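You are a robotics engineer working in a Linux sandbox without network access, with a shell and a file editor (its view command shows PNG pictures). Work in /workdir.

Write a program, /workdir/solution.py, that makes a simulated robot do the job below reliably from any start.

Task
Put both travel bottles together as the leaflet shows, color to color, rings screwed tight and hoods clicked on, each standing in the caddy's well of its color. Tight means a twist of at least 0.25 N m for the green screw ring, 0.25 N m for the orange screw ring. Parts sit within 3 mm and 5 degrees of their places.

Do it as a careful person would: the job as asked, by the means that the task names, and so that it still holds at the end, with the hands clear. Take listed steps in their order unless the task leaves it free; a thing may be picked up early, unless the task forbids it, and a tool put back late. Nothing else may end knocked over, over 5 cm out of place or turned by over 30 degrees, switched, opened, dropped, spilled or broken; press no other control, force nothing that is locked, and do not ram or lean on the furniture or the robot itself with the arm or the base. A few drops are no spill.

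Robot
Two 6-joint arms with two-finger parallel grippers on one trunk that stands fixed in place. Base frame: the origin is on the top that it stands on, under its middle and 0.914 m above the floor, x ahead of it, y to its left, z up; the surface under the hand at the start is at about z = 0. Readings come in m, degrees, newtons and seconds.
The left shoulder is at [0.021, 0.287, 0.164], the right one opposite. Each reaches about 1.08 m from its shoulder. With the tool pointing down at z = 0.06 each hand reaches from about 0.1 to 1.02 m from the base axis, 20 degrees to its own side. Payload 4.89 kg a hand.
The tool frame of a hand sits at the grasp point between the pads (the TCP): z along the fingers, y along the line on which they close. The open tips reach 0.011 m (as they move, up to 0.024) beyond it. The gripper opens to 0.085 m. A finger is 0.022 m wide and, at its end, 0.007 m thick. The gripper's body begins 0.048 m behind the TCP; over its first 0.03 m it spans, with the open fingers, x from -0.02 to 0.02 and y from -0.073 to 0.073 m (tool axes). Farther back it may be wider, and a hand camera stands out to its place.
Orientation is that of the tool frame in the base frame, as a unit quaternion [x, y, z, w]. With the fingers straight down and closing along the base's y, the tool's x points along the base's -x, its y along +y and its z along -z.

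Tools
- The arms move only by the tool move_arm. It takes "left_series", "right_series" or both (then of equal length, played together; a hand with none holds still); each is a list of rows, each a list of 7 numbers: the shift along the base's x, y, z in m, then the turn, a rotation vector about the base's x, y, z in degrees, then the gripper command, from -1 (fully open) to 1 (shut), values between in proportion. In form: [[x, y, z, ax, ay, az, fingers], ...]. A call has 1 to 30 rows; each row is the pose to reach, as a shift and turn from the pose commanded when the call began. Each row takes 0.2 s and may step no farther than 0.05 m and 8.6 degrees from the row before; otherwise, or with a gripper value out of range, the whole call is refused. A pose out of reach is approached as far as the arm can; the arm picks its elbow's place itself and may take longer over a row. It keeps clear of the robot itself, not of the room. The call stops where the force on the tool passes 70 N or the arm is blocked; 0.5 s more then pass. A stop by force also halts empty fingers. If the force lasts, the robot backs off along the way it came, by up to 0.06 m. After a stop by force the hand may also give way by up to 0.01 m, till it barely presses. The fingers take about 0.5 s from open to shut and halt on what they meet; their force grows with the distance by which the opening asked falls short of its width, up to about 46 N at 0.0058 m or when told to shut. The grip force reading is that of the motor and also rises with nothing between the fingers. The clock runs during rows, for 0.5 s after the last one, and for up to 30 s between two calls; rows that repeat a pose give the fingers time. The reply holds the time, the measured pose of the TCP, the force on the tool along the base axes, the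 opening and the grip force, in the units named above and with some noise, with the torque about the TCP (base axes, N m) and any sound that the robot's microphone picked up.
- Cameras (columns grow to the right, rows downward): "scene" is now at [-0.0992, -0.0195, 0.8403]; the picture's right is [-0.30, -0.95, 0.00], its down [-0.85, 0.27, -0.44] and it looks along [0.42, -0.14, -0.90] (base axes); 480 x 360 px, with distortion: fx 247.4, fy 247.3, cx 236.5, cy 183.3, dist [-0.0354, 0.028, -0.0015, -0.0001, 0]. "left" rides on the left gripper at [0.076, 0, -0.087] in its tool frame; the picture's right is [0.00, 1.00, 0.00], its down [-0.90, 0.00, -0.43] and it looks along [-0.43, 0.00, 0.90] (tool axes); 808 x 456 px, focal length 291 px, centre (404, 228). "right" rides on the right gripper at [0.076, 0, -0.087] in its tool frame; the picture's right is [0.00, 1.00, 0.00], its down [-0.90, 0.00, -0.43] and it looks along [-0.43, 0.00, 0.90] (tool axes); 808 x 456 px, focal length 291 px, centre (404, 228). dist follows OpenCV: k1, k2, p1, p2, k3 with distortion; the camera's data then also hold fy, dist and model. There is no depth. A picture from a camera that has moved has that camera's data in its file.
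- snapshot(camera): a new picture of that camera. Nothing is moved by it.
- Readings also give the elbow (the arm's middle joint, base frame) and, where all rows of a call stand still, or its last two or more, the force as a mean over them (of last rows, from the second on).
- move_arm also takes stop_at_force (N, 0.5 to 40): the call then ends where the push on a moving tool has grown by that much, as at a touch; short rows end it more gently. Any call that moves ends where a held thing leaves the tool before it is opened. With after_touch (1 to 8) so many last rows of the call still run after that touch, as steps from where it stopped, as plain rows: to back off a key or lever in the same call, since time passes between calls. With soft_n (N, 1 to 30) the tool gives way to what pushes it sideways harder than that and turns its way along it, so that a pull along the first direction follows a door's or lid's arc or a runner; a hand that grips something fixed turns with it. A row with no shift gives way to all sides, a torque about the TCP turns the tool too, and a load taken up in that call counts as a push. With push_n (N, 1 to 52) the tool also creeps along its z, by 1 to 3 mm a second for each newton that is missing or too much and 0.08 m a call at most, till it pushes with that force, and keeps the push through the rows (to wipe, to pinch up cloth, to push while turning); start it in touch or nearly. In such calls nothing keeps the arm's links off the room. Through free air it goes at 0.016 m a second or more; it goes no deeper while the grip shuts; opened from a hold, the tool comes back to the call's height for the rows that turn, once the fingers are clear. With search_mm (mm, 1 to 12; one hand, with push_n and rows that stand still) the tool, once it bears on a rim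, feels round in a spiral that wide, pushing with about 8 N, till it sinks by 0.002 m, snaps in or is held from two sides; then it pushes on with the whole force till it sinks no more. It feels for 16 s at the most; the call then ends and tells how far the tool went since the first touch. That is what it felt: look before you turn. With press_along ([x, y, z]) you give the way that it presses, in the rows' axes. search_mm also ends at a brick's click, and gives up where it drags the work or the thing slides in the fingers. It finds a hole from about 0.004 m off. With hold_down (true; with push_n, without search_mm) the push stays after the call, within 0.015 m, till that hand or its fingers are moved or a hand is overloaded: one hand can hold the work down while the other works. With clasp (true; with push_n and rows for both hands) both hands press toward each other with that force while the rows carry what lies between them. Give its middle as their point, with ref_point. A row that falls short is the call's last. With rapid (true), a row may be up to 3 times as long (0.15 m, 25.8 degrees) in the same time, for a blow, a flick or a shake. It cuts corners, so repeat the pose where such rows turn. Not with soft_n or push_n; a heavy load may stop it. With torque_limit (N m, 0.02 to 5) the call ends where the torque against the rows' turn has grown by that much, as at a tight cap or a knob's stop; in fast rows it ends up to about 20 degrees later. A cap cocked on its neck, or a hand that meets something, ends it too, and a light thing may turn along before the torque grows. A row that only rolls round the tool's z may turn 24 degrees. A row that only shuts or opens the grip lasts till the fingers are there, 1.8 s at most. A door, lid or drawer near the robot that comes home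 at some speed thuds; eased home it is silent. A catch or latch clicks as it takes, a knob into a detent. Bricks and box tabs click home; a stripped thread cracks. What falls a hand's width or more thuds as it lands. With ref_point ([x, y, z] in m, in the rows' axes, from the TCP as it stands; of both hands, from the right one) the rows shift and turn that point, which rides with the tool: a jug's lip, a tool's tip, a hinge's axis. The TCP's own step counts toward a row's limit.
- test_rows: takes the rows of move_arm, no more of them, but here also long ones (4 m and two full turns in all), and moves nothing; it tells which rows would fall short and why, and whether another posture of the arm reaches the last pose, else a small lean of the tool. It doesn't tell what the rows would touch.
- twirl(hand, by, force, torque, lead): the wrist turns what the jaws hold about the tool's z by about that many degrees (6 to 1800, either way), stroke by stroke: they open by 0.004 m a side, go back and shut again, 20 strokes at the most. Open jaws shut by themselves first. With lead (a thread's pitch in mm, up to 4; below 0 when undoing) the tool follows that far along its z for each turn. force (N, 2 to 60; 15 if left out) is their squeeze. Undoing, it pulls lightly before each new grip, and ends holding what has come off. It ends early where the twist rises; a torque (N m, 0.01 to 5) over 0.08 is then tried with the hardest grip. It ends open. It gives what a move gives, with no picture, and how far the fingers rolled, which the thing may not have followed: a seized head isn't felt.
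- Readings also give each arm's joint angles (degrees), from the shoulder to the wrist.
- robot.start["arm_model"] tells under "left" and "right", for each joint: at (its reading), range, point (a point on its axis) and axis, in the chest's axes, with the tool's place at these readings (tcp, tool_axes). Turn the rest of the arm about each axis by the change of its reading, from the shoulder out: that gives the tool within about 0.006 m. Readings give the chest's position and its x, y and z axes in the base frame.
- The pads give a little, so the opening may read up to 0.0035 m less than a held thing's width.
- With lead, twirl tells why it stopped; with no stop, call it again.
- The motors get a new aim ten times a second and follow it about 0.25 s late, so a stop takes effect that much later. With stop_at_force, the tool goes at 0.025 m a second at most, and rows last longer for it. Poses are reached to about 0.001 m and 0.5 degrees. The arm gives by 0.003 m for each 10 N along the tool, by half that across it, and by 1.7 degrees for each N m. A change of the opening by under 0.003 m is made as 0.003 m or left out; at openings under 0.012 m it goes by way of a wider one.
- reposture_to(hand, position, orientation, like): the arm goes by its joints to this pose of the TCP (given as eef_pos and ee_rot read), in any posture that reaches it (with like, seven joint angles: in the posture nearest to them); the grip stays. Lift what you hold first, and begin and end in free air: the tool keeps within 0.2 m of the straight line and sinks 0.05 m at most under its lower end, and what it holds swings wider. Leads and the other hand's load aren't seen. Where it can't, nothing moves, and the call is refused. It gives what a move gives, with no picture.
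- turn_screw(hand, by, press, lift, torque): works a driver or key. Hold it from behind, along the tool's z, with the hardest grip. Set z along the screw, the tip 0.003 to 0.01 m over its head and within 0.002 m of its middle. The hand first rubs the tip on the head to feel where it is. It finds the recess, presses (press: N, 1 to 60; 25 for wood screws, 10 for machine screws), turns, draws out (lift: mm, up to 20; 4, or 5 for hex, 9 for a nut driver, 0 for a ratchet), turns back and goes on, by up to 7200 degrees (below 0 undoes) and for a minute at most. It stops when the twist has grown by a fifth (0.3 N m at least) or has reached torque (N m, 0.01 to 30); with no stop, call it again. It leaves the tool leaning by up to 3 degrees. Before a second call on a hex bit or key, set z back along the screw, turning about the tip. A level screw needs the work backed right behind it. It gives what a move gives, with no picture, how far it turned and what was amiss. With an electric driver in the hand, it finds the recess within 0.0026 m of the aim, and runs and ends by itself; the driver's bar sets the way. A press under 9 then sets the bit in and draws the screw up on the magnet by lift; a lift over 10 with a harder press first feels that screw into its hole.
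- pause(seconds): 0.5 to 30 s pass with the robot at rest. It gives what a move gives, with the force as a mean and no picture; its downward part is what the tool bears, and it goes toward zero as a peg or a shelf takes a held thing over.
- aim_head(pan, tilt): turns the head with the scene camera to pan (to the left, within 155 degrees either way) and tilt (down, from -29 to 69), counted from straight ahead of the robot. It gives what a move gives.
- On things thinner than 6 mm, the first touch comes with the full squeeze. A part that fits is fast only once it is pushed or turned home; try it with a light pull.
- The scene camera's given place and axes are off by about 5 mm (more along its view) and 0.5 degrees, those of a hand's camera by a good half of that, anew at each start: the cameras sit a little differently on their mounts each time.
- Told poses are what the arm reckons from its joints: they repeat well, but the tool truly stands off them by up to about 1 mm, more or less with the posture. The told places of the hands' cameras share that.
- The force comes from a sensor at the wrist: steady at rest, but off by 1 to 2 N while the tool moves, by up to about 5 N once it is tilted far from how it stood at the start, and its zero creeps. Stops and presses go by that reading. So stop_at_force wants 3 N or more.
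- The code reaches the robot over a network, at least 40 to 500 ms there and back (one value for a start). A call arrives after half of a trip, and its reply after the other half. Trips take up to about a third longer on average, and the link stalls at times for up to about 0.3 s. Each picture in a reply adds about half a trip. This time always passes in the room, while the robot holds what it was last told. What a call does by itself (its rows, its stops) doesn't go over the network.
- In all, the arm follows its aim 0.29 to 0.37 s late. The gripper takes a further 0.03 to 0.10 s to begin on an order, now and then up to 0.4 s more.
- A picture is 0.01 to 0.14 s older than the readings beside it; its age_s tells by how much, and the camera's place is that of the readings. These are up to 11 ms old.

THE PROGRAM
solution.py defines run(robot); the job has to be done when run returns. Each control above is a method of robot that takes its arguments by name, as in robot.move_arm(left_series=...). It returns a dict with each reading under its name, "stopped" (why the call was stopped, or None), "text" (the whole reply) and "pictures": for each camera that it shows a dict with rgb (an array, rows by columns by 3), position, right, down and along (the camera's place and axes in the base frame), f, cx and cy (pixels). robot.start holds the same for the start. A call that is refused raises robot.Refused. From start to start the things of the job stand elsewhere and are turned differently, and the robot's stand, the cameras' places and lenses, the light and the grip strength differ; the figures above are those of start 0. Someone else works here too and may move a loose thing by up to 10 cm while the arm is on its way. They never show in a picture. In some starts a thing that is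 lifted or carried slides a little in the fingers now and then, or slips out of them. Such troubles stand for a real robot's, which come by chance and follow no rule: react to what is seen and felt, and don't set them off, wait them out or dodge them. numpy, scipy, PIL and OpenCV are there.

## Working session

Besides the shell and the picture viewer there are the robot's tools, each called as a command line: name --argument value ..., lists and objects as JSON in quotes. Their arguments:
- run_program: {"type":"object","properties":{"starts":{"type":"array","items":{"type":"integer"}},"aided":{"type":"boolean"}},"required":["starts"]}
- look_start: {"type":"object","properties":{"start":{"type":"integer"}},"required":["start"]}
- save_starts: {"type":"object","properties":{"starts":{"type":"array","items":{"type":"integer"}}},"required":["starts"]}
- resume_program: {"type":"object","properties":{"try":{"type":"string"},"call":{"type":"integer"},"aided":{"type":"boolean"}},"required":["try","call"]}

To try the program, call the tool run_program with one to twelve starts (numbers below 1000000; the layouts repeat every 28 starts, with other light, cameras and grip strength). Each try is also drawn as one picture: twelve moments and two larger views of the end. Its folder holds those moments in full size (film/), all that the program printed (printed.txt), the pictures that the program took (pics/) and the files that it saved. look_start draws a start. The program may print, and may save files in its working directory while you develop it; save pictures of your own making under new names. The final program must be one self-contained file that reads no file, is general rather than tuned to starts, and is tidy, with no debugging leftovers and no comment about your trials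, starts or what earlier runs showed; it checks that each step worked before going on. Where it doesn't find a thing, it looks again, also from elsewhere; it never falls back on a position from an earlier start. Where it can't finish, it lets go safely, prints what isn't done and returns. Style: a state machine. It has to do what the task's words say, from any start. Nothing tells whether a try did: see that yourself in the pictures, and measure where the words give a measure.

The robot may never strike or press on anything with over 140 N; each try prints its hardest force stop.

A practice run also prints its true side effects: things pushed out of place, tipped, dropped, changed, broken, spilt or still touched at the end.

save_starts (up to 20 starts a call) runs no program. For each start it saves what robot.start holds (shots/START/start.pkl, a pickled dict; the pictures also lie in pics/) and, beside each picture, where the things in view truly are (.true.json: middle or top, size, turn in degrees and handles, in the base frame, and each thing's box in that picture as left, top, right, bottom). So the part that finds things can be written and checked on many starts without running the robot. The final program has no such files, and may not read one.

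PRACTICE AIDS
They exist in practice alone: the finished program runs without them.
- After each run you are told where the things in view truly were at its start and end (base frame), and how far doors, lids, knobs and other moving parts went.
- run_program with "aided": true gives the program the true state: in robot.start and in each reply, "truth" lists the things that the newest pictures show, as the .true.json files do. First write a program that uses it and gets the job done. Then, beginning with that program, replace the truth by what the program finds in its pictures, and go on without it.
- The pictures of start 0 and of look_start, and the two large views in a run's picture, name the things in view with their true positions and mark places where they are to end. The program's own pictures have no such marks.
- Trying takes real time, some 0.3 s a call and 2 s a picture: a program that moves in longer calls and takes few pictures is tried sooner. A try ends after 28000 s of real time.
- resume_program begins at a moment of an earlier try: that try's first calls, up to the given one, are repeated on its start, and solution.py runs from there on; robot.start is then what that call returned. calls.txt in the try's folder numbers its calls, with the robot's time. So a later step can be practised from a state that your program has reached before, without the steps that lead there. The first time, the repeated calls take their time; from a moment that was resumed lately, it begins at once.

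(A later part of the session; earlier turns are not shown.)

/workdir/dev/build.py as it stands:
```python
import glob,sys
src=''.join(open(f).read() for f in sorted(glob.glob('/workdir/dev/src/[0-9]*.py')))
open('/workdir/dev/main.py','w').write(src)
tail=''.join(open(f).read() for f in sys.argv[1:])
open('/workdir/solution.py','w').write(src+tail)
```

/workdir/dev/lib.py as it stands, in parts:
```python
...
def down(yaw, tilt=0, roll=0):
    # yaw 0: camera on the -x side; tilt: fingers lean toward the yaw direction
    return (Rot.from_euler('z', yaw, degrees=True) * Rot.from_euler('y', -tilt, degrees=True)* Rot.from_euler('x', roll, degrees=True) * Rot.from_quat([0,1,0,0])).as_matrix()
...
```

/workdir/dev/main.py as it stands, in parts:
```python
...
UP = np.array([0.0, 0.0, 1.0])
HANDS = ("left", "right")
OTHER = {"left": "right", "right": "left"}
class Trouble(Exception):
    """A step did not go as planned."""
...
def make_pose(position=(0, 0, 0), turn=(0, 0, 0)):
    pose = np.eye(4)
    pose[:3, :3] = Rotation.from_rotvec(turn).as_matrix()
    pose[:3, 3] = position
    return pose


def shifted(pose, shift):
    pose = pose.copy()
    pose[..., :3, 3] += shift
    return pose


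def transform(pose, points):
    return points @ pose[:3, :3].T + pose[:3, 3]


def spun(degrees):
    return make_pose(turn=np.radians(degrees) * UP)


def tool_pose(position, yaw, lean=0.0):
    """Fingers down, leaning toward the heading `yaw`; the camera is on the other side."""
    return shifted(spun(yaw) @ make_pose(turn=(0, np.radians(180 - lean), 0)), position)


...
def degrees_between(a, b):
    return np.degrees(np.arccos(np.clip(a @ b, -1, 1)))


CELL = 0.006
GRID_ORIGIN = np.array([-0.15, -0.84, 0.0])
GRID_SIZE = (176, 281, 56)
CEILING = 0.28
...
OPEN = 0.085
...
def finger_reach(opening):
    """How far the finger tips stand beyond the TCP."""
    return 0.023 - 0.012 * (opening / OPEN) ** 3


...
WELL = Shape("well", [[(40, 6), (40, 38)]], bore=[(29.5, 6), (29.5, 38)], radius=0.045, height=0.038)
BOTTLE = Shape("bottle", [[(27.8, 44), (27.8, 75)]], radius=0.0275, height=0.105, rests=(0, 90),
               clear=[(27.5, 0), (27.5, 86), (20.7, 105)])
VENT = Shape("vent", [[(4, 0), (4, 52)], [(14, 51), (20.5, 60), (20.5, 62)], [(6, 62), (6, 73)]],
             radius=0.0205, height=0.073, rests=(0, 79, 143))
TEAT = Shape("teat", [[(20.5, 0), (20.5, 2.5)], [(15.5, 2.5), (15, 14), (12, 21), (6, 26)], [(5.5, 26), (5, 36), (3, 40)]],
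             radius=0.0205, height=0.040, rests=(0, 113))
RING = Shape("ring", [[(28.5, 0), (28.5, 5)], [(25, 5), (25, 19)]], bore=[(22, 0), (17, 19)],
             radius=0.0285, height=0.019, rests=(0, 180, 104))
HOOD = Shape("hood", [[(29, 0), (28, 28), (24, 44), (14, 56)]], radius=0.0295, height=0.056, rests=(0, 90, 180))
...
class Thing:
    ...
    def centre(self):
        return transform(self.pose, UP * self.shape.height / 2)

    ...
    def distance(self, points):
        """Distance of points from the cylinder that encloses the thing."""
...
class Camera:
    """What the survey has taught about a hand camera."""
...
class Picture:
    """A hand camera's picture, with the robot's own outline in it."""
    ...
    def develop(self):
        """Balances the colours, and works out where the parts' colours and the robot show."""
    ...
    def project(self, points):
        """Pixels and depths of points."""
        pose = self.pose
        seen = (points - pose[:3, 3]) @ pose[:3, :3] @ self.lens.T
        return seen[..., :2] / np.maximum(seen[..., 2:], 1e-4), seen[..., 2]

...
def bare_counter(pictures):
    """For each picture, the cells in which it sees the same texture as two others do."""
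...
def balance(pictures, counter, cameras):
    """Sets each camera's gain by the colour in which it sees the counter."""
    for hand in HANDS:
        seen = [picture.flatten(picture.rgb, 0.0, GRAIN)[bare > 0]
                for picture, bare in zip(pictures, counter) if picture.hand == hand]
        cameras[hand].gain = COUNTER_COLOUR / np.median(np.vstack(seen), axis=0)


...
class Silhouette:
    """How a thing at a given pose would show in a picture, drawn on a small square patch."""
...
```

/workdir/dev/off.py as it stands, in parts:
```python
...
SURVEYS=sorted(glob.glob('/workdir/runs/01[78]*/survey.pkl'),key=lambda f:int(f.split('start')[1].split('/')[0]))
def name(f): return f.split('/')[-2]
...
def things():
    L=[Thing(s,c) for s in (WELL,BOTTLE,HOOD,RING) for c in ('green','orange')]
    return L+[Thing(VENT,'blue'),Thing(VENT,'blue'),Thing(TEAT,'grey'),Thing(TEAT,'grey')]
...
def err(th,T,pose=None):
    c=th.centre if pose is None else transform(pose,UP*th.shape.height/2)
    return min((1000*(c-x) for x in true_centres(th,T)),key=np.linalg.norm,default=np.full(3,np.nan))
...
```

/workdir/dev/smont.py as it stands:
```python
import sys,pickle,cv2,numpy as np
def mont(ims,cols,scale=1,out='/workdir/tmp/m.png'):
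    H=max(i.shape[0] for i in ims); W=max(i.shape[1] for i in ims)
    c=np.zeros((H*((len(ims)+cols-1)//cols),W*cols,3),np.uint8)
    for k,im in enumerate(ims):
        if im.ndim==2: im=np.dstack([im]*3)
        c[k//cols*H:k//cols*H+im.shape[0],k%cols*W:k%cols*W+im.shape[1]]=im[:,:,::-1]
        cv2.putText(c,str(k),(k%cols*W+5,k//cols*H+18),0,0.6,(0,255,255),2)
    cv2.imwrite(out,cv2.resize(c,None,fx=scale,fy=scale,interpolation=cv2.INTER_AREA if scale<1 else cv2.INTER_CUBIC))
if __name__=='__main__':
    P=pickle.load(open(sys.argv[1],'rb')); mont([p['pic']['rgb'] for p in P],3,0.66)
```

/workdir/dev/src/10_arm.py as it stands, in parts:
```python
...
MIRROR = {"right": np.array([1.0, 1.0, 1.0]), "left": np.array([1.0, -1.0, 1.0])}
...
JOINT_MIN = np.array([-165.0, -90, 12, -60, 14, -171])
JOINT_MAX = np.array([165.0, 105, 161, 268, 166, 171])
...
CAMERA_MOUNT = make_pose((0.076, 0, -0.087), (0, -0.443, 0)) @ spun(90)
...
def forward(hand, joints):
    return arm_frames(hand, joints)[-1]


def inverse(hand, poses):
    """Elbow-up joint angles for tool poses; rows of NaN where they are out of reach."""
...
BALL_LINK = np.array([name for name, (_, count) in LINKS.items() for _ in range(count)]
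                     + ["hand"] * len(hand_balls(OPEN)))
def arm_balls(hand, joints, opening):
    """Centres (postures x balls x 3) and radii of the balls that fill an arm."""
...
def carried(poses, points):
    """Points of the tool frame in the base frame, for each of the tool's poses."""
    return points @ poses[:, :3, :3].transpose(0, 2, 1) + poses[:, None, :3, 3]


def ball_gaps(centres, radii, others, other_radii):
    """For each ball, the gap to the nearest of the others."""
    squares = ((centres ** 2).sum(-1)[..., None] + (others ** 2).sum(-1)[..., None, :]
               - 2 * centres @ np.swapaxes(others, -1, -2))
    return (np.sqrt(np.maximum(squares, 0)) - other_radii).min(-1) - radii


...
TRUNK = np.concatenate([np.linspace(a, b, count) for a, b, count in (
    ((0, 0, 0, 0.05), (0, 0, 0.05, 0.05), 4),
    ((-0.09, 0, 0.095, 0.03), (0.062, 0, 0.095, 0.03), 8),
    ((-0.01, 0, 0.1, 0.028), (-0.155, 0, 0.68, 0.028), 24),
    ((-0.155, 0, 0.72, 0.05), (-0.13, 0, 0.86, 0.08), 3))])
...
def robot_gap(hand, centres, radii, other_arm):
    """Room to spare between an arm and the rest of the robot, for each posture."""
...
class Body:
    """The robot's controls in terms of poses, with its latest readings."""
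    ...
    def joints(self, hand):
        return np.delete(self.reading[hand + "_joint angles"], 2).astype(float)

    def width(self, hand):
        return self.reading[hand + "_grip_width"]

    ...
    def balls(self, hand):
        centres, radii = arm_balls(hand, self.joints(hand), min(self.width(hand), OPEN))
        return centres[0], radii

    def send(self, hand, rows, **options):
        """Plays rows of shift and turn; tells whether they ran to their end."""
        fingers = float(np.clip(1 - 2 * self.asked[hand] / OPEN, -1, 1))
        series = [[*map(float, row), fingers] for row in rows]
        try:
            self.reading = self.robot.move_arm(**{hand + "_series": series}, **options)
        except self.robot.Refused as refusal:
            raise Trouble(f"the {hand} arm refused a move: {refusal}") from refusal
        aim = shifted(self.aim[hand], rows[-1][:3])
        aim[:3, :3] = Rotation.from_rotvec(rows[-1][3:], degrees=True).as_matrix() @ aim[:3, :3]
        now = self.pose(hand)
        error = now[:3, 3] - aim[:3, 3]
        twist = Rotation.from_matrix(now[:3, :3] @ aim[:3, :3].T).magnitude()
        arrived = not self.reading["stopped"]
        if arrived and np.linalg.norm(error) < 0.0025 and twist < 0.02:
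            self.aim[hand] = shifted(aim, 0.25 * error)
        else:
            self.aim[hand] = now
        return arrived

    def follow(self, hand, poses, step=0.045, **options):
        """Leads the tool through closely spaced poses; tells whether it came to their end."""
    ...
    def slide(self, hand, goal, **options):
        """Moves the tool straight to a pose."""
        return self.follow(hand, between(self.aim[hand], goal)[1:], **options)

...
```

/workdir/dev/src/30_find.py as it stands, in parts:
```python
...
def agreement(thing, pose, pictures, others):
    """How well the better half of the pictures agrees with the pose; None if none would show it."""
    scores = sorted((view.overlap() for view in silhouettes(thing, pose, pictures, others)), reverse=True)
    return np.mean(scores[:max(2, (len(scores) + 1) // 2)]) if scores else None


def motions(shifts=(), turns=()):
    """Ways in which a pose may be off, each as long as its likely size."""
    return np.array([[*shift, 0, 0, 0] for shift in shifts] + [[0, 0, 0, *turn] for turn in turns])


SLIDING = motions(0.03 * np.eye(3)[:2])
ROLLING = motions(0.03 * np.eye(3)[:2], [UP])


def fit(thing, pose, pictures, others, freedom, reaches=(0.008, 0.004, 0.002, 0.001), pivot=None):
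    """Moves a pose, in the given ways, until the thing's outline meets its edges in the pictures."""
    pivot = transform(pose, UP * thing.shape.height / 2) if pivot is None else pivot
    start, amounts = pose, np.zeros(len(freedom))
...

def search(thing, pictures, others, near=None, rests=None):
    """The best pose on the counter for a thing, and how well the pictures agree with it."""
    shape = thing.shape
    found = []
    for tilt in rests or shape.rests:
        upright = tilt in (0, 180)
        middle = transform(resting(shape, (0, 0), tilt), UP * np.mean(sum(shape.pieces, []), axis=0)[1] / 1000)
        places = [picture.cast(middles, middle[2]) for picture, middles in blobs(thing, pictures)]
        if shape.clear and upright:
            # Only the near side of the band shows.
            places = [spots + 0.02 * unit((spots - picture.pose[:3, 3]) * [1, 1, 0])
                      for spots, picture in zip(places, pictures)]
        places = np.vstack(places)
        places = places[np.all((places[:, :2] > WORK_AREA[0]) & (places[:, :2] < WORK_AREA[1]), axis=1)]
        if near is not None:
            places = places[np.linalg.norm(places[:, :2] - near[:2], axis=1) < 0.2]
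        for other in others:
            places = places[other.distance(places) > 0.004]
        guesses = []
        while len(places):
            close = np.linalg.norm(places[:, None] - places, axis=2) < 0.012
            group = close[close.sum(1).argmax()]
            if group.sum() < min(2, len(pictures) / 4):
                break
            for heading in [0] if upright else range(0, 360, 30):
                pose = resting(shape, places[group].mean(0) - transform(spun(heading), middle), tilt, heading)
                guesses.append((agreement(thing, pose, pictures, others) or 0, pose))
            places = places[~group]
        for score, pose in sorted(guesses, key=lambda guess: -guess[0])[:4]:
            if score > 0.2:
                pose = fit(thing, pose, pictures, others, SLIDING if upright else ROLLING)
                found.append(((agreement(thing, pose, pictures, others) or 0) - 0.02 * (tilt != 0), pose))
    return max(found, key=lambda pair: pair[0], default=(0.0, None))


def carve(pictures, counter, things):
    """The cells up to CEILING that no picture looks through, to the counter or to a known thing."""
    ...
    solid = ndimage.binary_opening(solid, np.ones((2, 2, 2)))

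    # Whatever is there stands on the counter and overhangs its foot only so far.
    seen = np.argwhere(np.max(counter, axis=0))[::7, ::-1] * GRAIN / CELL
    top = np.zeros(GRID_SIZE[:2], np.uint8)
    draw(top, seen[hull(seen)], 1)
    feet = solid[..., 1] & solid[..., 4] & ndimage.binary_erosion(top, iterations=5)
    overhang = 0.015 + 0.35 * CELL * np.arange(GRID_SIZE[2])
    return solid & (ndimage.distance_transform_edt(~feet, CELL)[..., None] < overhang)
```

```bash
cd /workdir; python3 - <<'E'
p='dev/src/30_find.py'; s=open(p).read()
s=s.replace('''    return solid & (ndimage.distance_transform_edt(~feet, CELL)[..., None] < overhang)
''','''    solid &= ndimage.distance_transform_edt(~feet, CELL)[..., None] < overhang
    lumps = ndimage.label(solid)[0]
    return solid & np.isin(lumps, lumps[..., :5])
''')
open(p,'w').write(s)
E
cat > dev/src/35_scene.py <<'E'
# ---------------------------------------------------------------- what is known of the counter

COLOURS = ("green", "orange")
FOUND = 0.62


class Scene:
    """The things and the map, as the pictures have shown them."""

    def __init__(self, body):
        self.body = body
        self.cameras = {hand: Camera() for hand in HANDS}
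        self.things = [Thing(shape, colour) for shape in (WELL, BOTTLE, HOOD, RING) for colour in COLOURS]
        self.things += [Thing(shape, colour) for shape, colour in 2 * [(VENT, "blue")] + 2 * [(TEAT, "grey")]]
        self.stacks = {well.colour: [well] for well in self.things[:2]}
        self.held = None        # the thing in a hand,
        self.holder = None      # that hand,
        self.in_hand = None     # and the thing's pose in its tool frame
        unseen = np.zeros(GRID_SIZE, bool)
        unseen[int((0.25 - GRID_ORIGIN[0]) / CELL):, :, :int(CEILING / CELL)] = True
        self.fill(unseen)

    def fill(self, solid):
        self.distance = (ndimage.distance_transform_edt(~solid, CELL) - CELL / 2).astype(np.float32)

    def known(self, but=None):
        return [thing for thing in self.things if thing.pose is not None and thing is not but]

    def loose(self):
        placed = [thing for stack in self.stacks.values() for thing in stack]
        return [thing for thing in self.things if thing not in placed and thing is not self.held]

    def missing(self):
        return [thing for thing in self.things if thing.pose is None]

    def gaps(self, centres, radii, mapped=True, beside=(), skip=False):
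        """For each ball, the gap to the nearest obstacle; balls marked `skip` may be `beside` some things."""
        cells = ((centres - GRID_ORIGIN) / CELL).reshape(-1, 3).T
        gaps = ndimage.map_coordinates(self.distance, cells, order=1, mode="nearest")
        gaps = gaps.reshape(centres.shape[:-1]) + np.maximum(centres[..., 2] - GRID_SIZE[2] * CELL, 0)
        gaps = np.where(mapped, gaps, 1.0)
        for thing in self.known(but=self.held):
            gaps = np.minimum(gaps, np.where(skip & (thing in beside), 1.0, thing.distance(centres)))
        return gaps - radii

    def picture(self, hand):
        if self.held:
            self.held.pose = self.body.pose(self.holder) @ self.in_hand
        return Picture(hand, self.body.snapshot(hand), self.body, self.cameras[hand]).develop()

    def calibrate(self, pictures):
        calibrate(pictures, self.cameras)
        balance(pictures, bare_counter(pictures), self.cameras)
        for picture in pictures:
            picture.develop()

    def chart(self, pictures):
        self.fill(carve(pictures, bare_counter(pictures), self.known(but=self.held)))

    def score(self, thing, pictures, pose=None):
        return agreement(thing, thing.pose if pose is None else pose, pictures, self.known(but=thing))

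    def refit(self, thing, pictures, freedom, **options):
        """Corrects a thing's pose; tells whether the pictures show it there."""
        pose = fit(thing, thing.pose, pictures, self.known(but=thing), freedom, **options)
        shown = (self.score(thing, pictures, pose) or 0) > FOUND
        if shown:
            thing.pose = pose
        return shown

    def locate(self, pictures):
        """Finds the wells and the loose things that are missing or no longer where they were."""
        wells = [stack[0] for stack in self.stacks.values()]
        for thing in wells + self.loose():
            if thing.pose is not None and self.score(thing, pictures) is not None:
                if not self.refit(thing, pictures, freedom_on_counter(thing.pose)):
                    thing.pose = None
        for thing in self.missing():
            others = [other for other in self.known() if thing not in wells or other in wells + self.loose()]
            score, pose = search(thing, pictures, others)
            if score > FOUND:
                thing.pose = pose
        for well, *parts in self.stacks.values():
            if parts and well.pose is not None and np.linalg.norm((well.centre - parts[0].centre)[:2]) > 0.004:
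                shift = (well.centre - parts[0].centre) * [1, 1, 0]
                for part in parts:
                    part.pose = shifted(part.pose, shift)


E
python3 - <<'E'
p='/workdir/dev/src/30_find.py'; s=open(p).read()
s=s.replace('''SLIDING = motions(0.03 * np.eye(3)[:2])
ROLLING = motions(0.03 * np.eye(3)[:2], [UP])
''','''SLIDING = motions(0.03 * np.eye(3)[:2])
ROLLING = motions(0.03 * np.eye(3)[:2], [UP])


def freedom_on_counter(pose):
    return SLIDING if abs(pose[2, 2]) > 0.99 else ROLLING
''')
s=s.replace("def search(thing, pictures, others, near=None, rests=None):","def search(thing, pictures, others):")
s=s.replace("for tilt in rests or shape.rests:","for tilt in shape.rests:")
s=s.replace('''        if near is not None:
            places = places[np.linalg.norm(places[:, :2] - near[:2], axis=1) < 0.2]
''','')
s=s.replace("SLIDING if upright else ROLLING)\n                found","freedom_on_counter(pose))\n                found")
s=s.replace("    return max(found, key=lambda pair: pair[0], default=(0.0, None))","    return max(found, key=lambda pair: pair[0], default=(0.0, None))")
s=s.replace('''default=(0.0, None))''','''default=(0.0, None))''')
s=s.replace('''+ 0.02 * (tilt != 0), pose))
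''','''+ 0.02 * (tilt != 0), pose))
''')
s=s.replace('''- 0.02 * (tilt != 0), pose))
''','''- 0.02 * (tilt != 0), pose))
        if any(score > 0.9 for score, _ in found) and 180 not in shape.rests:
            break
''')
open(p,'w').write(s)
p='/workdir/dev/src/10_arm.py'; s=open(p).read()
s=s.replace('''    def send(self, hand, rows, **options):''','''    def snapshot(self, hand):
        return self.robot.snapshot(camera=hand)["pictures"][hand]

    def send(self, hand, rows, **options):''')
open(p,'w').write(s)
E
cat > dev/src/40_plan.py <<'E'
# ---------------------------------------------------------------- clear ways

ROOMY = 0.025


def joint_line(a, b):
    return np.linspace(a, b, int(np.abs(b - a).max() / 1.5) + 2)


def load_balls(shape, in_hand):
    """Balls (x, y, z, radius) in the tool frame that fill a held part."""
    inset = min(0.6 * shape.radius, shape.height / 2)
    middles = transform(in_hand, np.linspace(inset * UP, (shape.height - inset) * UP, 4))
    return np.column_stack([middles, np.full(4, 1.1 * shape.radius)])


class Planner:
    """Finds clear ways for one arm while the other stands still."""

    def __init__(self, body, scene):
        self.body, self.scene = body, scene
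        self.random = np.random.default_rng(0)

    def gaps(self, hand, joints, opening, other_arm, load=None, beside=()):
        """Per posture, the room to spare from the robot and the counter, and the gap to all else."""
        centres, radii = arm_balls(hand, joints, opening)
        spare = robot_gap(hand, centres, radii, other_arm)
        floor = np.where(BALL_LINK == "foot", 1.0, centres[..., 2] - radii - 0.008 * (radii > 0.006))
        mapped = ~np.isin(BALL_LINK, ["foot", "shoulder", "upper"])
        gaps = self.scene.gaps(centres, radii, mapped, beside, BALL_LINK == "hand")
        gaps[:, BALL_LINK == "foot"] = 1.0
        gaps[:, BALL_LINK == "shoulder"] += ROOMY - 0.012
        gap = gaps.min(1)
        if load is not None:
            points = carried(forward(hand, joints), load[:, :3])
            robot = np.vstack([TRUNK, np.column_stack(other_arm)])
            own = ~np.isin(BALL_LINK, ["hand", "wrist3"])
            gap = np.min([gap, self.scene.gaps(points, load[:, 3], True, beside, True).min(1),
                          ball_gaps(points, load[:, 3], robot[:, :3], robot[:, 3]).min(1),
                          ball_gaps(points, load[:, 3], centres[:, own], radii[own]).min(1)], axis=0)
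        return np.minimum(spare, 10 * floor.min(1)), gap

    def route(self, hand, start, goal, opening, other_arm, load=None):
        """The postures at the corners of a clear way from start to goal, or None."""
        ends = np.array([start, goal])
        end_spare, end_gap = self.gaps(hand, ends, opening, other_arm, load)
        if end_spare[1] < -0.003 or end_gap[1] < 0:
            return None
        end_poses = forward(hand, ends)

        def clear(joints):
            spare, gap = self.gaps(hand, joints, opening, other_arm, load)
            poses = forward(hand, joints)
            away = np.linalg.norm(poses[:, None, :3, 3] - end_poses[:, :3, 3], axis=2)
            needed = np.minimum((end_gap + 0.25 * away).min(1), ROOMY) - 0.003
            low = poses[:, 2, 3] < min(end_poses[:, 2, 3].min(), 0.16) - 0.02
            return (spare >= min(end_spare.min(), 0) - 0.001) & (gap >= needed) & ~low

        def link(a, b):
            return clear(joint_line(a, b)).all()

        return self.over_the_top(hand, ends, link) or self.roundabout(ends, clear, link)

    @staticmethod
    def over_the_top(hand, ends, link):
        """The direct way, or the lowest one that rises, crosses and comes down."""
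        poses = forward(hand, ends)
        for height in (0, *np.arange(poses[:, 2, 3].min() + 0.03, 0.5, 0.04)):
            rise = np.maximum(height - poses[:, 2, 3], 0)
            raised = inverse(hand, shifted(poses, rise[:, None] * UP))
            stops = [ends[0], *raised[rise > 0], ends[1]]
            if not np.isnan(stops).any() and all(link(a, b) for a, b in zip(stops, stops[1:])):
                return stops
        return None

    def roundabout(self, ends, clear, link):
        """Grows a random tree from each end until they meet, then cuts the corners."""
        trees = [[[end]] for end in ends]
        low = np.maximum(ends.min(0) - 45, JOINT_MIN)
        high = np.minimum(ends.max(0) + 45, JOINT_MAX)
        for turn in range(500):
            target = self.random.uniform(low, high)
            tips = []
            for side in (turn % 2, 1 - turn % 2):
                branch = min(trees[side], key=lambda way: np.abs(way[-1] - target).sum())
                line = joint_line(branch[-1], target)
                free = clear(line)
                reached = len(line) if free.all() else int(np.argmin(free))
                if reached < 4 and not free.all():
                    break
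                target = line[reached - 1]
                trees[side].append(branch + [target])
                tips.append(target)
            if len(tips) == 2 and np.allclose(*tips):
                stops = trees[0][-1] + trees[1][-1][-2::-1]
                short, at = [stops[0]], 0
                while at < len(stops) - 1:
                    at = next(k for k in range(len(stops) - 1, at, -1)
                              if k == at + 1 or link(stops[at], stops[k]))
                    short.append(stops[at])
                return short
        return None

    def travel(self, hand, goal):
        """Takes an arm, with what it holds, to a posture; tells whether there was a way."""
        body, scene = self.body, self.scene
        load = load_balls(scene.held.shape, scene.in_hand) if scene.holder == hand else None
        stops = self.route(hand, body.joints(hand), goal, body.width(hand), body.balls(OTHER[hand]), load)
        for a, b in zip(stops or [], (stops or [])[1:]):
            if not body.follow(hand, forward(hand, joint_line(a, b))[1:], 0.045 if load is None else 0.035):
                raise Trouble(f"the {hand} arm was stopped on its way: {body.reading['stopped']}")
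        return stops is not None


E
cat > dev/tail_survey.py <<'E'

import pickle
NEAR=(((0.46,-0.46,0.50),0,-15),((0.60,-0.15,0.48),0,-5),((0.29,0.02,0.47),20,-10),((0.33,-0.22,0.45),90,0),((0.18,-0.15,0.45),0,30),((0.36,-0.3,0.45),-70,5))
FAR=(((0.3,-0.64,0.46),70,20),((0.74,-0.25,0.46),150,30))
def view_pose(hand,camera,yaw,look):
    pose=tool_pose((0,0,0),yaw*MIRROR[hand][1],look-25.4)
    return shifted(pose,np.array(camera)*MIRROR[hand]-(pose@CAMERA_MOUNT)[:3,3])
def run(robot):
    body=Body(robot); scene=Scene(body); plan=Planner(body,scene); pics=[]; P=[]
    def keep(h,r):
        pics.append(dict(hand=h,pic=r['pictures'][h],truth=r.get('truth'),reading={k:v for k,v in body.reading.items() if k not in('pictures','truth','arm_model')}))
        P.append(Picture(h,r['pictures'][h],body,scene.cameras[h]))
    def snap(h): keep(h,robot.snapshot(camera=h))
    def go(h,q):
        ok=plan.travel(h,q)
        if not ok: print('no route',h,q.round())
        return ok
    for h in HANDS: keep(h,robot.start)
    for h in HANDS:
        p=body.pose(h); body.slide(h,shifted(p,UP*(0.38-p[2,3])))
    park=inverse('right',view_pose('right',*NEAR[0]))[0]
    for h in HANDS:
        q=park.copy(); q[0]=body.joints(h)[0]
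        if go(h,q): snap(h)
    for h in sorted(HANDS,key=lambda h:-body.joints(h)[0]): go(h,park)
    for h in HANDS:
        for v in NEAR:
            if go(h,inverse(h,view_pose(h,*v))[0]): snap(h)
        go(h,park)
    scene.calibrate(P); scene.locate(P)
    if scene.missing(): print('missing',*scene.missing())
    for h in HANDS:
        for v in FAR:
            if go(h,inverse(h,view_pose(h,*v))[0]): snap(h)
        go(h,park)
    pickle.dump(pics,open('survey.pkl','wb'))
E
python3 dev/build.py dev/tail_survey.py
cat > tmp/t14.py <<'E'
import sys; sys.path.insert(0,'/workdir/dev')
from off import *
for f in SURVEYS[int(sys.argv[1])::2]:
    pics,m,T=load(f); sc=Scene(None); t=time.time(); sc.locate(pics)
    print(name(f),'%.0fs'%(time.time()-t),' '.join('MISSING' if th.pose is None else '%.1f/%d'%(np.linalg.norm(err(th,T)),th.tilt) for th in sc.things))
E
(python3 tmp/t14.py 0 & python3 tmp/t14.py 1; wait)
```

```text
018_start1 6s 1.0/0 0.6/0 1.0/0 1.0/0 1.4/0 0.8/0 1.0/0 0.6/0 1.3/0 0.9/0 1.0/0 0.8/0
018_start4 8s 0.4/0 0.5/0 1.2/0 1.2/0 1.2/0 1.3/0 2.1/0 1.5/0 0.8/0 1.5/0 1.2/0 2.0/0
018_start6 6s 0.7/0 0.7/0 1.1/0 2.3/0 0.8/0 0.0/0 1.0/0 0.6/0 0.8/0 0.7/0 1.0/0 0.8/0
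018_start8 7s 1.0/0 1.3/0 1.5/0 1.4/0 1.4/0 1.3/0 0.9/0 1.2/0 0.9/0 0.6/0 0.3/0 1.4/0
018_start19 7s 1.2/0 1.1/0 2.0/0 1.2/0 1.2/0 1.0/0 1.4/0 1.2/0 2.0/0 3.0/79 1.1/0 1.8/0
018_start25 6s 0.8/0 0.3/0 0.8/0 1.2/0 0.6/0 1.8/0 0.9/0 0.6/0 0.9/0 1.3/0 0.7/0 1.2/0
017_start0 7s 0.1/0 0.2/0 1.7/0 0.7/0 0.4/0 0.3/0 0.5/0 0.7/0 0.8/0 0.8/0 0.7/0 0.7/0
018_start3 6s 1.6/0 1.3/0 1.1/0 1.3/0 1.5/0 1.4/0 1.0/0 1.0/0 1.2/0 0.7/0 1.5/0 1.6/0
018_start5 7s 1.6/0 0.7/0 1.8/0 2.0/0 1.3/0 1.8/0 1.1/0 1.2/0 1.4/0 1.3/0 0.7/0 2.0/0
018_start7 7s 0.8/0 0.1/0 0.8/0 0.5/0 0.9/0 0.6/0 0.7/0 0.9/0 0.7/0 2.4/0 0.4/0 1.9/0
018_start11 7s 1.1/0 0.5/0 1.4/0 1.0/0 0.8/0 0.8/0 0.9/0 0.7/0 0.6/0 0.7/0 0.4/0 0.6/0
018_start21 6s 1.5/0 1.2/0 1.1/0 2.3/0 1.3/0 0.9/0 1.4/0 1.2/0 1.4/0 0.6/0 0.8/0 0.8/0
018_start26 6s 1.5/0 1.3/0 1.5/0 2.7/0 1.5/0 1.3/0 1.8/0 1.5/0 0.9/0 1.5/0 1.5/0 1.0/0
```

```bash
cd /workdir; cat > dev/src/45_grasp.py <<'E'
# ---------------------------------------------------------------- grasps

@dataclass(frozen=True)
class Handling:
    low: float      # height on the part of the finger tips' lowest corner
    width: float    # what the opening reads on the part
    squeeze: float  # opening asked for in the grip
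    wide: float     # opening on the way in
    seat: float     # height of the part's foot over the counter once it is put in its place


HANDLING = {BOTTLE: Handling(0.0550, 0.0545, 0.050, 0.080, 0.006),
            VENT: Handling(0.0635, 0.0125, 0.008, 0.055, 0.053),
            TEAT: Handling(0.0055, 0.0285, 0.028, 0.060, 0.113),
            RING: Handling(0.0064, 0.0495, 0.046, 0.078, 0.104),
            HOOD: Handling(0.0080, 0.0550, 0.052, 0.082, 0.104)}
HOVER = 0.08
PAD_HALF = 0.011
LEANS = range(-90, 91, 15)
HEADINGS = np.array([spun(degrees) for degrees in range(0, 360, 10)])
PARK = np.array([-18.0, 10, 72, 44, 102, -14])
PARK_PANS = (-18, -50, -85, 20, 55)


def grasp_pose(shape, lean):
    """The tool's pose in the frame of a part that it holds at a lean from the part's axis."""
    handling, side = HANDLING[shape], np.sign(lean) or 1
    pose = tool_pose((0, 0, 0), 0, lean)
    corner = transform(pose, np.array([side * PAD_HALF, 0, finger_reach(handling.width)]))
    return shifted(pose, np.array([-side * PAD_HALF * (1 - abs(lean) / 45), 0, handling.low]) - corner)


def all_round(pose, centre):
    """A pose, turned to every heading about the upright through a point."""
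    return shifted(HEADINGS @ shifted(pose, -centre), centre)


def parked(pan):
    return np.r_[pan, PARK[1:]]


@dataclass
class Dock:
    """A pose of the tool at a thing, and the straight way out of there."""
    pose: np.ndarray
    way_out: np.ndarray
    hover: np.ndarray       # the joint angles at the end of that way
    cost: float


@dataclass
class Transfer:
    thing: Thing
    target: np.ndarray
    hand: str
    park: np.ndarray        # where the other arm waits
    grasp: np.ndarray
    pick: Dock
    cost: float


class GraspPlanner(Planner):
    """Chooses arms, grasps and headings that keep clear of everything."""

    def docks(self, hand, poses, ways_out, openings, other_arm, beside, load=None):
        """Those of the tool's poses that can be reached and left, the roomiest first."""
        ways_out = np.broadcast_to(ways_out, (len(poses), 3))
        left, least, last = np.arange(len(poses)), np.ones(len(poses)), None
        for share in (0, 0.25, 0.5, 0.75, 1):
            joints = inverse(hand, shifted(poses[left], share * ways_out[left]))
            good = np.abs(joints - (joints if last is None else last)).max(1) < 25
            left, joints = left[good], joints[good]
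            if not len(left):
                return []
            for opening in openings:
                spare, gap = self.gaps(hand, joints, opening, other_arm, load if share else None, beside)
                least[left] = np.min([least[left], gap, np.where(spare > 0, spare + 0.012, 0)], axis=0)
            good = least[left] > 0.003
            left, last = left[good], joints[good]
        costs = 6 * (1 - np.minimum(least[left] / ROOMY, 1)) ** 2
        docks = [Dock(poses[k], ways_out[k], hover, cost) for k, hover, cost in zip(left, last, costs)]
        return sorted(docks, key=lambda dock: dock.cost)

    def pick_docks(self, hand, thing, grasp, other_arm, beside):
        poses = thing.pose @ HEADINGS @ grasp
        poses = poses[(np.abs(poses[:, 2, 1]) < max(0.1, 1.2 - thing.tilt / 40)) & (poses[:, 2, 2] < 0)]
        handling = HANDLING[thing.shape]
        load = load_balls(thing.shape, np.linalg.inv(grasp))
        docks = []
        for ways_out in (UP, -poses[:, :3, 2]) if len(beside) == 1 else (UP,):
            docks += self.docks(hand, poses, HOVER * ways_out, (handling.wide, handling.width),
                                other_arm, beside, load)
        return docks

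    def put_docks(self, hand, thing, in_hand, target, other_arm, beside):
        poses = all_round(target @ np.linalg.inv(in_hand), transform(target, UP * thing.shape.height / 2))
        handling = HANDLING[thing.shape]
        return self.docks(hand, poses, HOVER * UP, (handling.wide, handling.width), other_arm, beside,
                          load_balls(thing.shape, in_hand))

    def waiting_arms(self, pans):
        """For each working hand, the postures in which the other arm can wait, with its balls."""
        for hand, pan in itertools.product(HANDS, pans):
            centres, radii = arm_balls(hand, PARK, OPEN)
            if self.gaps(OTHER[hand], parked(pan), OPEN, (centres[0], radii))[1] > 0.015:
                centres, radii = arm_balls(OTHER[hand], parked(pan), OPEN)
                yield hand, parked(pan), (centres[0], radii)

    def transfers(self, thing, target, beside, pans):
        """Ways of taking a thing to a target pose, where the things `beside` may be close."""
        for (hand, park, other_arm), lean in itertools.product(self.waiting_arms(pans), LEANS):
            grasp = grasp_pose(thing.shape, lean)
            picks = self.pick_docks(hand, thing, grasp, other_arm, [thing, *self.scene.under(thing)])
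            puts = picks and self.put_docks(hand, thing, np.linalg.inv(grasp), target, other_arm, [thing, *beside])
            for pick in picks if puts else []:
                tilt = degrees_between(-pick.pose[:3, 2], UP)
                cost = (pick.cost + min(put.cost + np.abs(put.hover - pick.hover).sum() / 400 for put in puts)
                        + (abs(lean) / 40) ** 1.5 + (tilt / 40) ** 1.5 + np.abs(pick.hover - PARK).sum() / 600
                        + 0.5 * (park[0] != PARK[0]))
                yield Transfer(thing, target, hand, park, grasp, pick, cost)

    def best_transfer(self, things, target, beside=()):
        """The best way of taking one of the things to the target, or None."""
        options = []
        for pans in (PARK_PANS[:1], PARK_PANS[1:]):
            options += [option for thing in things for option in self.transfers(thing, target, beside, pans)]
            if any(option.cost < 3 for option in options):
                break
        for option in sorted(options, key=lambda option: option.cost)[:8]:
            centres, radii = arm_balls(OTHER[option.hand], option.park, OPEN)
            if self.route(option.hand, PARK, option.pick.hover, HANDLING[option.thing.shape].wide,
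                          (centres[0], radii)):
                return option
        return None


E
python3 - <<'E'
p='/workdir/dev/src/35_scene.py'; s=open(p).read()
s=s.replace('''    def missing(self):''','''    def under(self, thing):
        """The stack on which a thing lies, if any."""
        return [part for stack in self.stacks.values() for part in stack
                if np.linalg.norm((thing.centre - stack[0].centre)[:2]) < WELL.radius]

    def missing(self):''')
open(p,'w').write(s)
E
python3 dev/build.py dev/tail_survey.py
cat > tmp/t15.py <<'E'
import sys; sys.path.insert(0,'/workdir/dev')
from off import *
def scene_of(f):
    c='/workdir/tmp/scene_%s.pkl'%name(f)
    if os.path.exists(c) and len(sys.argv)<3: return pickle.load(open(c,'rb'))
    pics,m,T=load(f); sc=Scene(None); sc.locate(pics); sc.chart(pics)
    d=dict(poses=[t.pose for t in sc.things],distance=sc.distance); pickle.dump(d,open(c,'wb')); return d
for f in SURVEYS[int(sys.argv[1])::2]:
    d=scene_of(f); sc=Scene(None); sc.distance=d['distance']
    for t,p in zip(sc.things,d['poses']): t.pose=p
    pl=GraspPlanner(None,sc); out=[]; t0=time.time()
    for shape in (BOTTLE,VENT,TEAT,RING,HOOD):
        for c in COLOURS:
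            st=sc.stacks[c]; tgt=make_pose((*st[0].centre[:2],HANDLING[shape].seat))
            c_=[t for t in sc.loose() if t.shape is shape and (t.colour==c or t.colour not in COLOURS)]
            o=pl.best_transfer(c_,tgt,st)
            if o is None: out.append('NONE%s'%c_[0].centre[:2].round(2)); th=c_[0]
            else: th=o.thing; out.append('%s%d%s:%.1f'%(o.hand[0],round(np.degrees(np.arcsin(o.grasp[0,2]))),'' if o.park[0]==-18 else 'p%d'%o.park[0],o.cost))
            th.pose=tgt; st.append(th)
    print(name(f)[4:],'%.0fs'%(time.time()-t0),' '.join(out),flush=True)
E
export OMP_NUM_THREADS=1 OPENBLAS_NUM_THREADS=1; (python3 tmp/t15.py 0 & python3 tmp/t15.py 1; wait)
```

```text
start1 21s l0:0.6 l-15:1.1 r0:0.5 l0:0.5 l0:0.8 l-15:1.0 l0:0.7 r45p20:3.7 r0:1.1 l0:0.7
start0 21s r45:4.4 r0:0.5 r0:0.5 r30:3.8 r0:0.6 l15:1.3 l15:1.1 r0:0.6 r-15:1.1 r-15:1.1
start4 19s l0:0.5 l0:0.7 r0:0.4 r0:0.4 r0:0.5 r30:3.2 r-15:1.0 l-30:2.1 r-15:1.2 r0:0.8
start3 21s l0:0.4 r0:0.5 l0:0.6 l-15:1.0 r0:0.5 r0:0.6 l0:0.5 r0:0.5 r-30:2.1 r0:0.4
start6 17s l0:0.4 l-30:2.0 l0:0.4 r15:1.1 r0:0.6 l-15:1.1 r-30:2.0 l-30:2.0 r-30:2.1 r-15:1.1
start5 17s r-15:1.0 r0:0.6 l0:0.4 l0:0.5 r0:0.6 l-30:2.2 r-15:1.5 l0:0.8 r-15:1.3 r0:0.6
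start8 17s r-15:1.1 r0:0.5 l0:0.4 r0:0.6 r0:0.7 l-15:1.3 l0:0.5 r0:0.5 r0:0.5 r-15:1.1
start7 16s l0:0.4 r0:0.5 l0:0.4 r0:0.6 l-30:2.1 r30:2.8 r-30:2.1 r0:0.5 r-15:1.0 l0:0.6
start19 15s l0:0.4 r0:0.5 r-30:1.9 NONE[ 0.45 -0.21] l15:1.2 l15:1.6 r0:0.7 l-15:1.1 r0:0.5 l0:0.7
start11 20s r0:0.5 l0:0.7 l0:0.4 r15:0.9 r0:0.5 r-15:1.1 l0:0.5 l-15:1.3 r-15:1.3 r-15:1.1
start25 15s r0:0.4 l0:0.7 r0:0.4 r-15:1.2 l-15:1.0 l15:1.4 l0:0.5 l30:2.6 r0:0.7 r15:1.6
start21 19s r0:0.6 l0:0.7 r0:0.4 l15:1.2 r0:0.4 l-30:2.0 r0:0.6 r30:3.6 l0:0.7 l0:0.8
start26 21s r0:0.6 l0:0.8 r0:0.4 l0:0.4 r0:0.6 l-15:1.2 r0:0.7 l0:0.8 r30:2.1 l0:0.6
```

```bash
cd /workdir; cat > tmp/t16.py <<'E'
import sys; sys.path.insert(0,'/workdir/dev')
from off import *
f=[f for f in SURVEYS if 'start19' in f][0]
pics,m,T=load(f)
d=pickle.load(open('/workdir/tmp/scene_%s.pkl'%name(f),'rb')); sc=Scene(None); sc.distance=d['distance']
for t,p in zip(sc.things,d['poses']): t.pose=p
th=sc.things[9]; print(th.pose)
for t in T:
    if 'vent' in t['name'] or 'stand' in t['name']: print(t)
ims=[]
for p in pics:
    px,dep=p.project(th.centre)
    if 40<px[0]<770 and 40<px[1]<420:
        z=dep/291*1000; A=np.array([[1/z/2,0,px[0]-100/z],[0,1/z/2,px[1]-100/z]])
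        im=cv2.warpAffine(p.rgb,A,(400,400),flags=cv2.INTER_CUBIC|cv2.WARP_INVERSE_MAP)
        v=Silhouette(p,th,th.pose,[])
        for _,q in v.solids: cv2.polylines(im,[((q-A[:,2])*z*2).astype(np.int32)],True,(255,0,255),1)
        ims.append(im)
mont(ims[:8],4,1)
pl=GraspPlanner(None,sc)
for hand,park,oa in pl.waiting_arms([-18]):
  for lean in LEANS:
    g=grasp_pose(VENT,lean); P=th.pose@HEADINGS[[0,18]]@g
    for q in P:
        j=inverse(hand,q)
        if np.isnan(j).any() or q[2,2]>0: continue
        s,gp=pl.gaps(hand,j,0.055,oa,None,[th]); print(hand,lean,round(degrees_between(-q[:3,2],UP)),s.round(3),gp.round(3))
E
python3 tmp/t16.py
```

```text
[[ 0.0309  0.9868  0.1589  0.4462]
 [-0.1883  0.1619 -0.9687 -0.1729]
 [-0.9816  0.      0.1908  0.0087]
 [ 0.      0.      0.      1.    ]]
{'name': 'bottle vent', 'centre': [0.12, -0.281, 0.036], 'size': [0.041, 0.041, 0.073], 'yaw': 33.0, 'tilt': 0, 'foot_top_z': [0.0, 0.073]}
{'name': 'bottle vent', 'centre': [0.453, -0.211, 0.016], 'size': [0.041, 0.041, 0.073], 'yaw': 11.0, 'tilt': 79, 'foot_top_z': [-0.014, 0.046]}
{'name': 'drying stand', 'centre': [0.415, -0.128, 0.034], 'size': [0.12, 0.06, 0.068], 'yaw': -87.0, 'tilt': 0, 'foot_top_z': [0.0, 0.068]}
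left -90 11 [0.075] [0.009]
left -75 4 [0.067] [0.002]
left -60 19 [0.045] [-0.003]
left 60 19 [0.045] [-0.003]
left 75 4 [0.067] [0.002]
left 90 11 [0.075] [0.001]
right -90 11 [0.058] [0.009]
right -75 4 [0.073] [0.002]
right -60 19 [0.086] [-0.003]
right -45 34 [0.096] [-0.019]
right -30 49 [0.054] [-0.04]
right -15 64 [-0.309] [-0.043]
right 0 79 [-0.027] [-0.043]
right 0 79 [-0.653] [-0.043]
right 15 64 [0.107] [-0.043]
right 30 49 [0.103] [-0.04]
right 45 34 [0.096] [-0.019]
right 60 19 [0.086] [-0.003]
right 75 4 [0.073] [0.002]
right 90 11 [0.058] [0.001]
```

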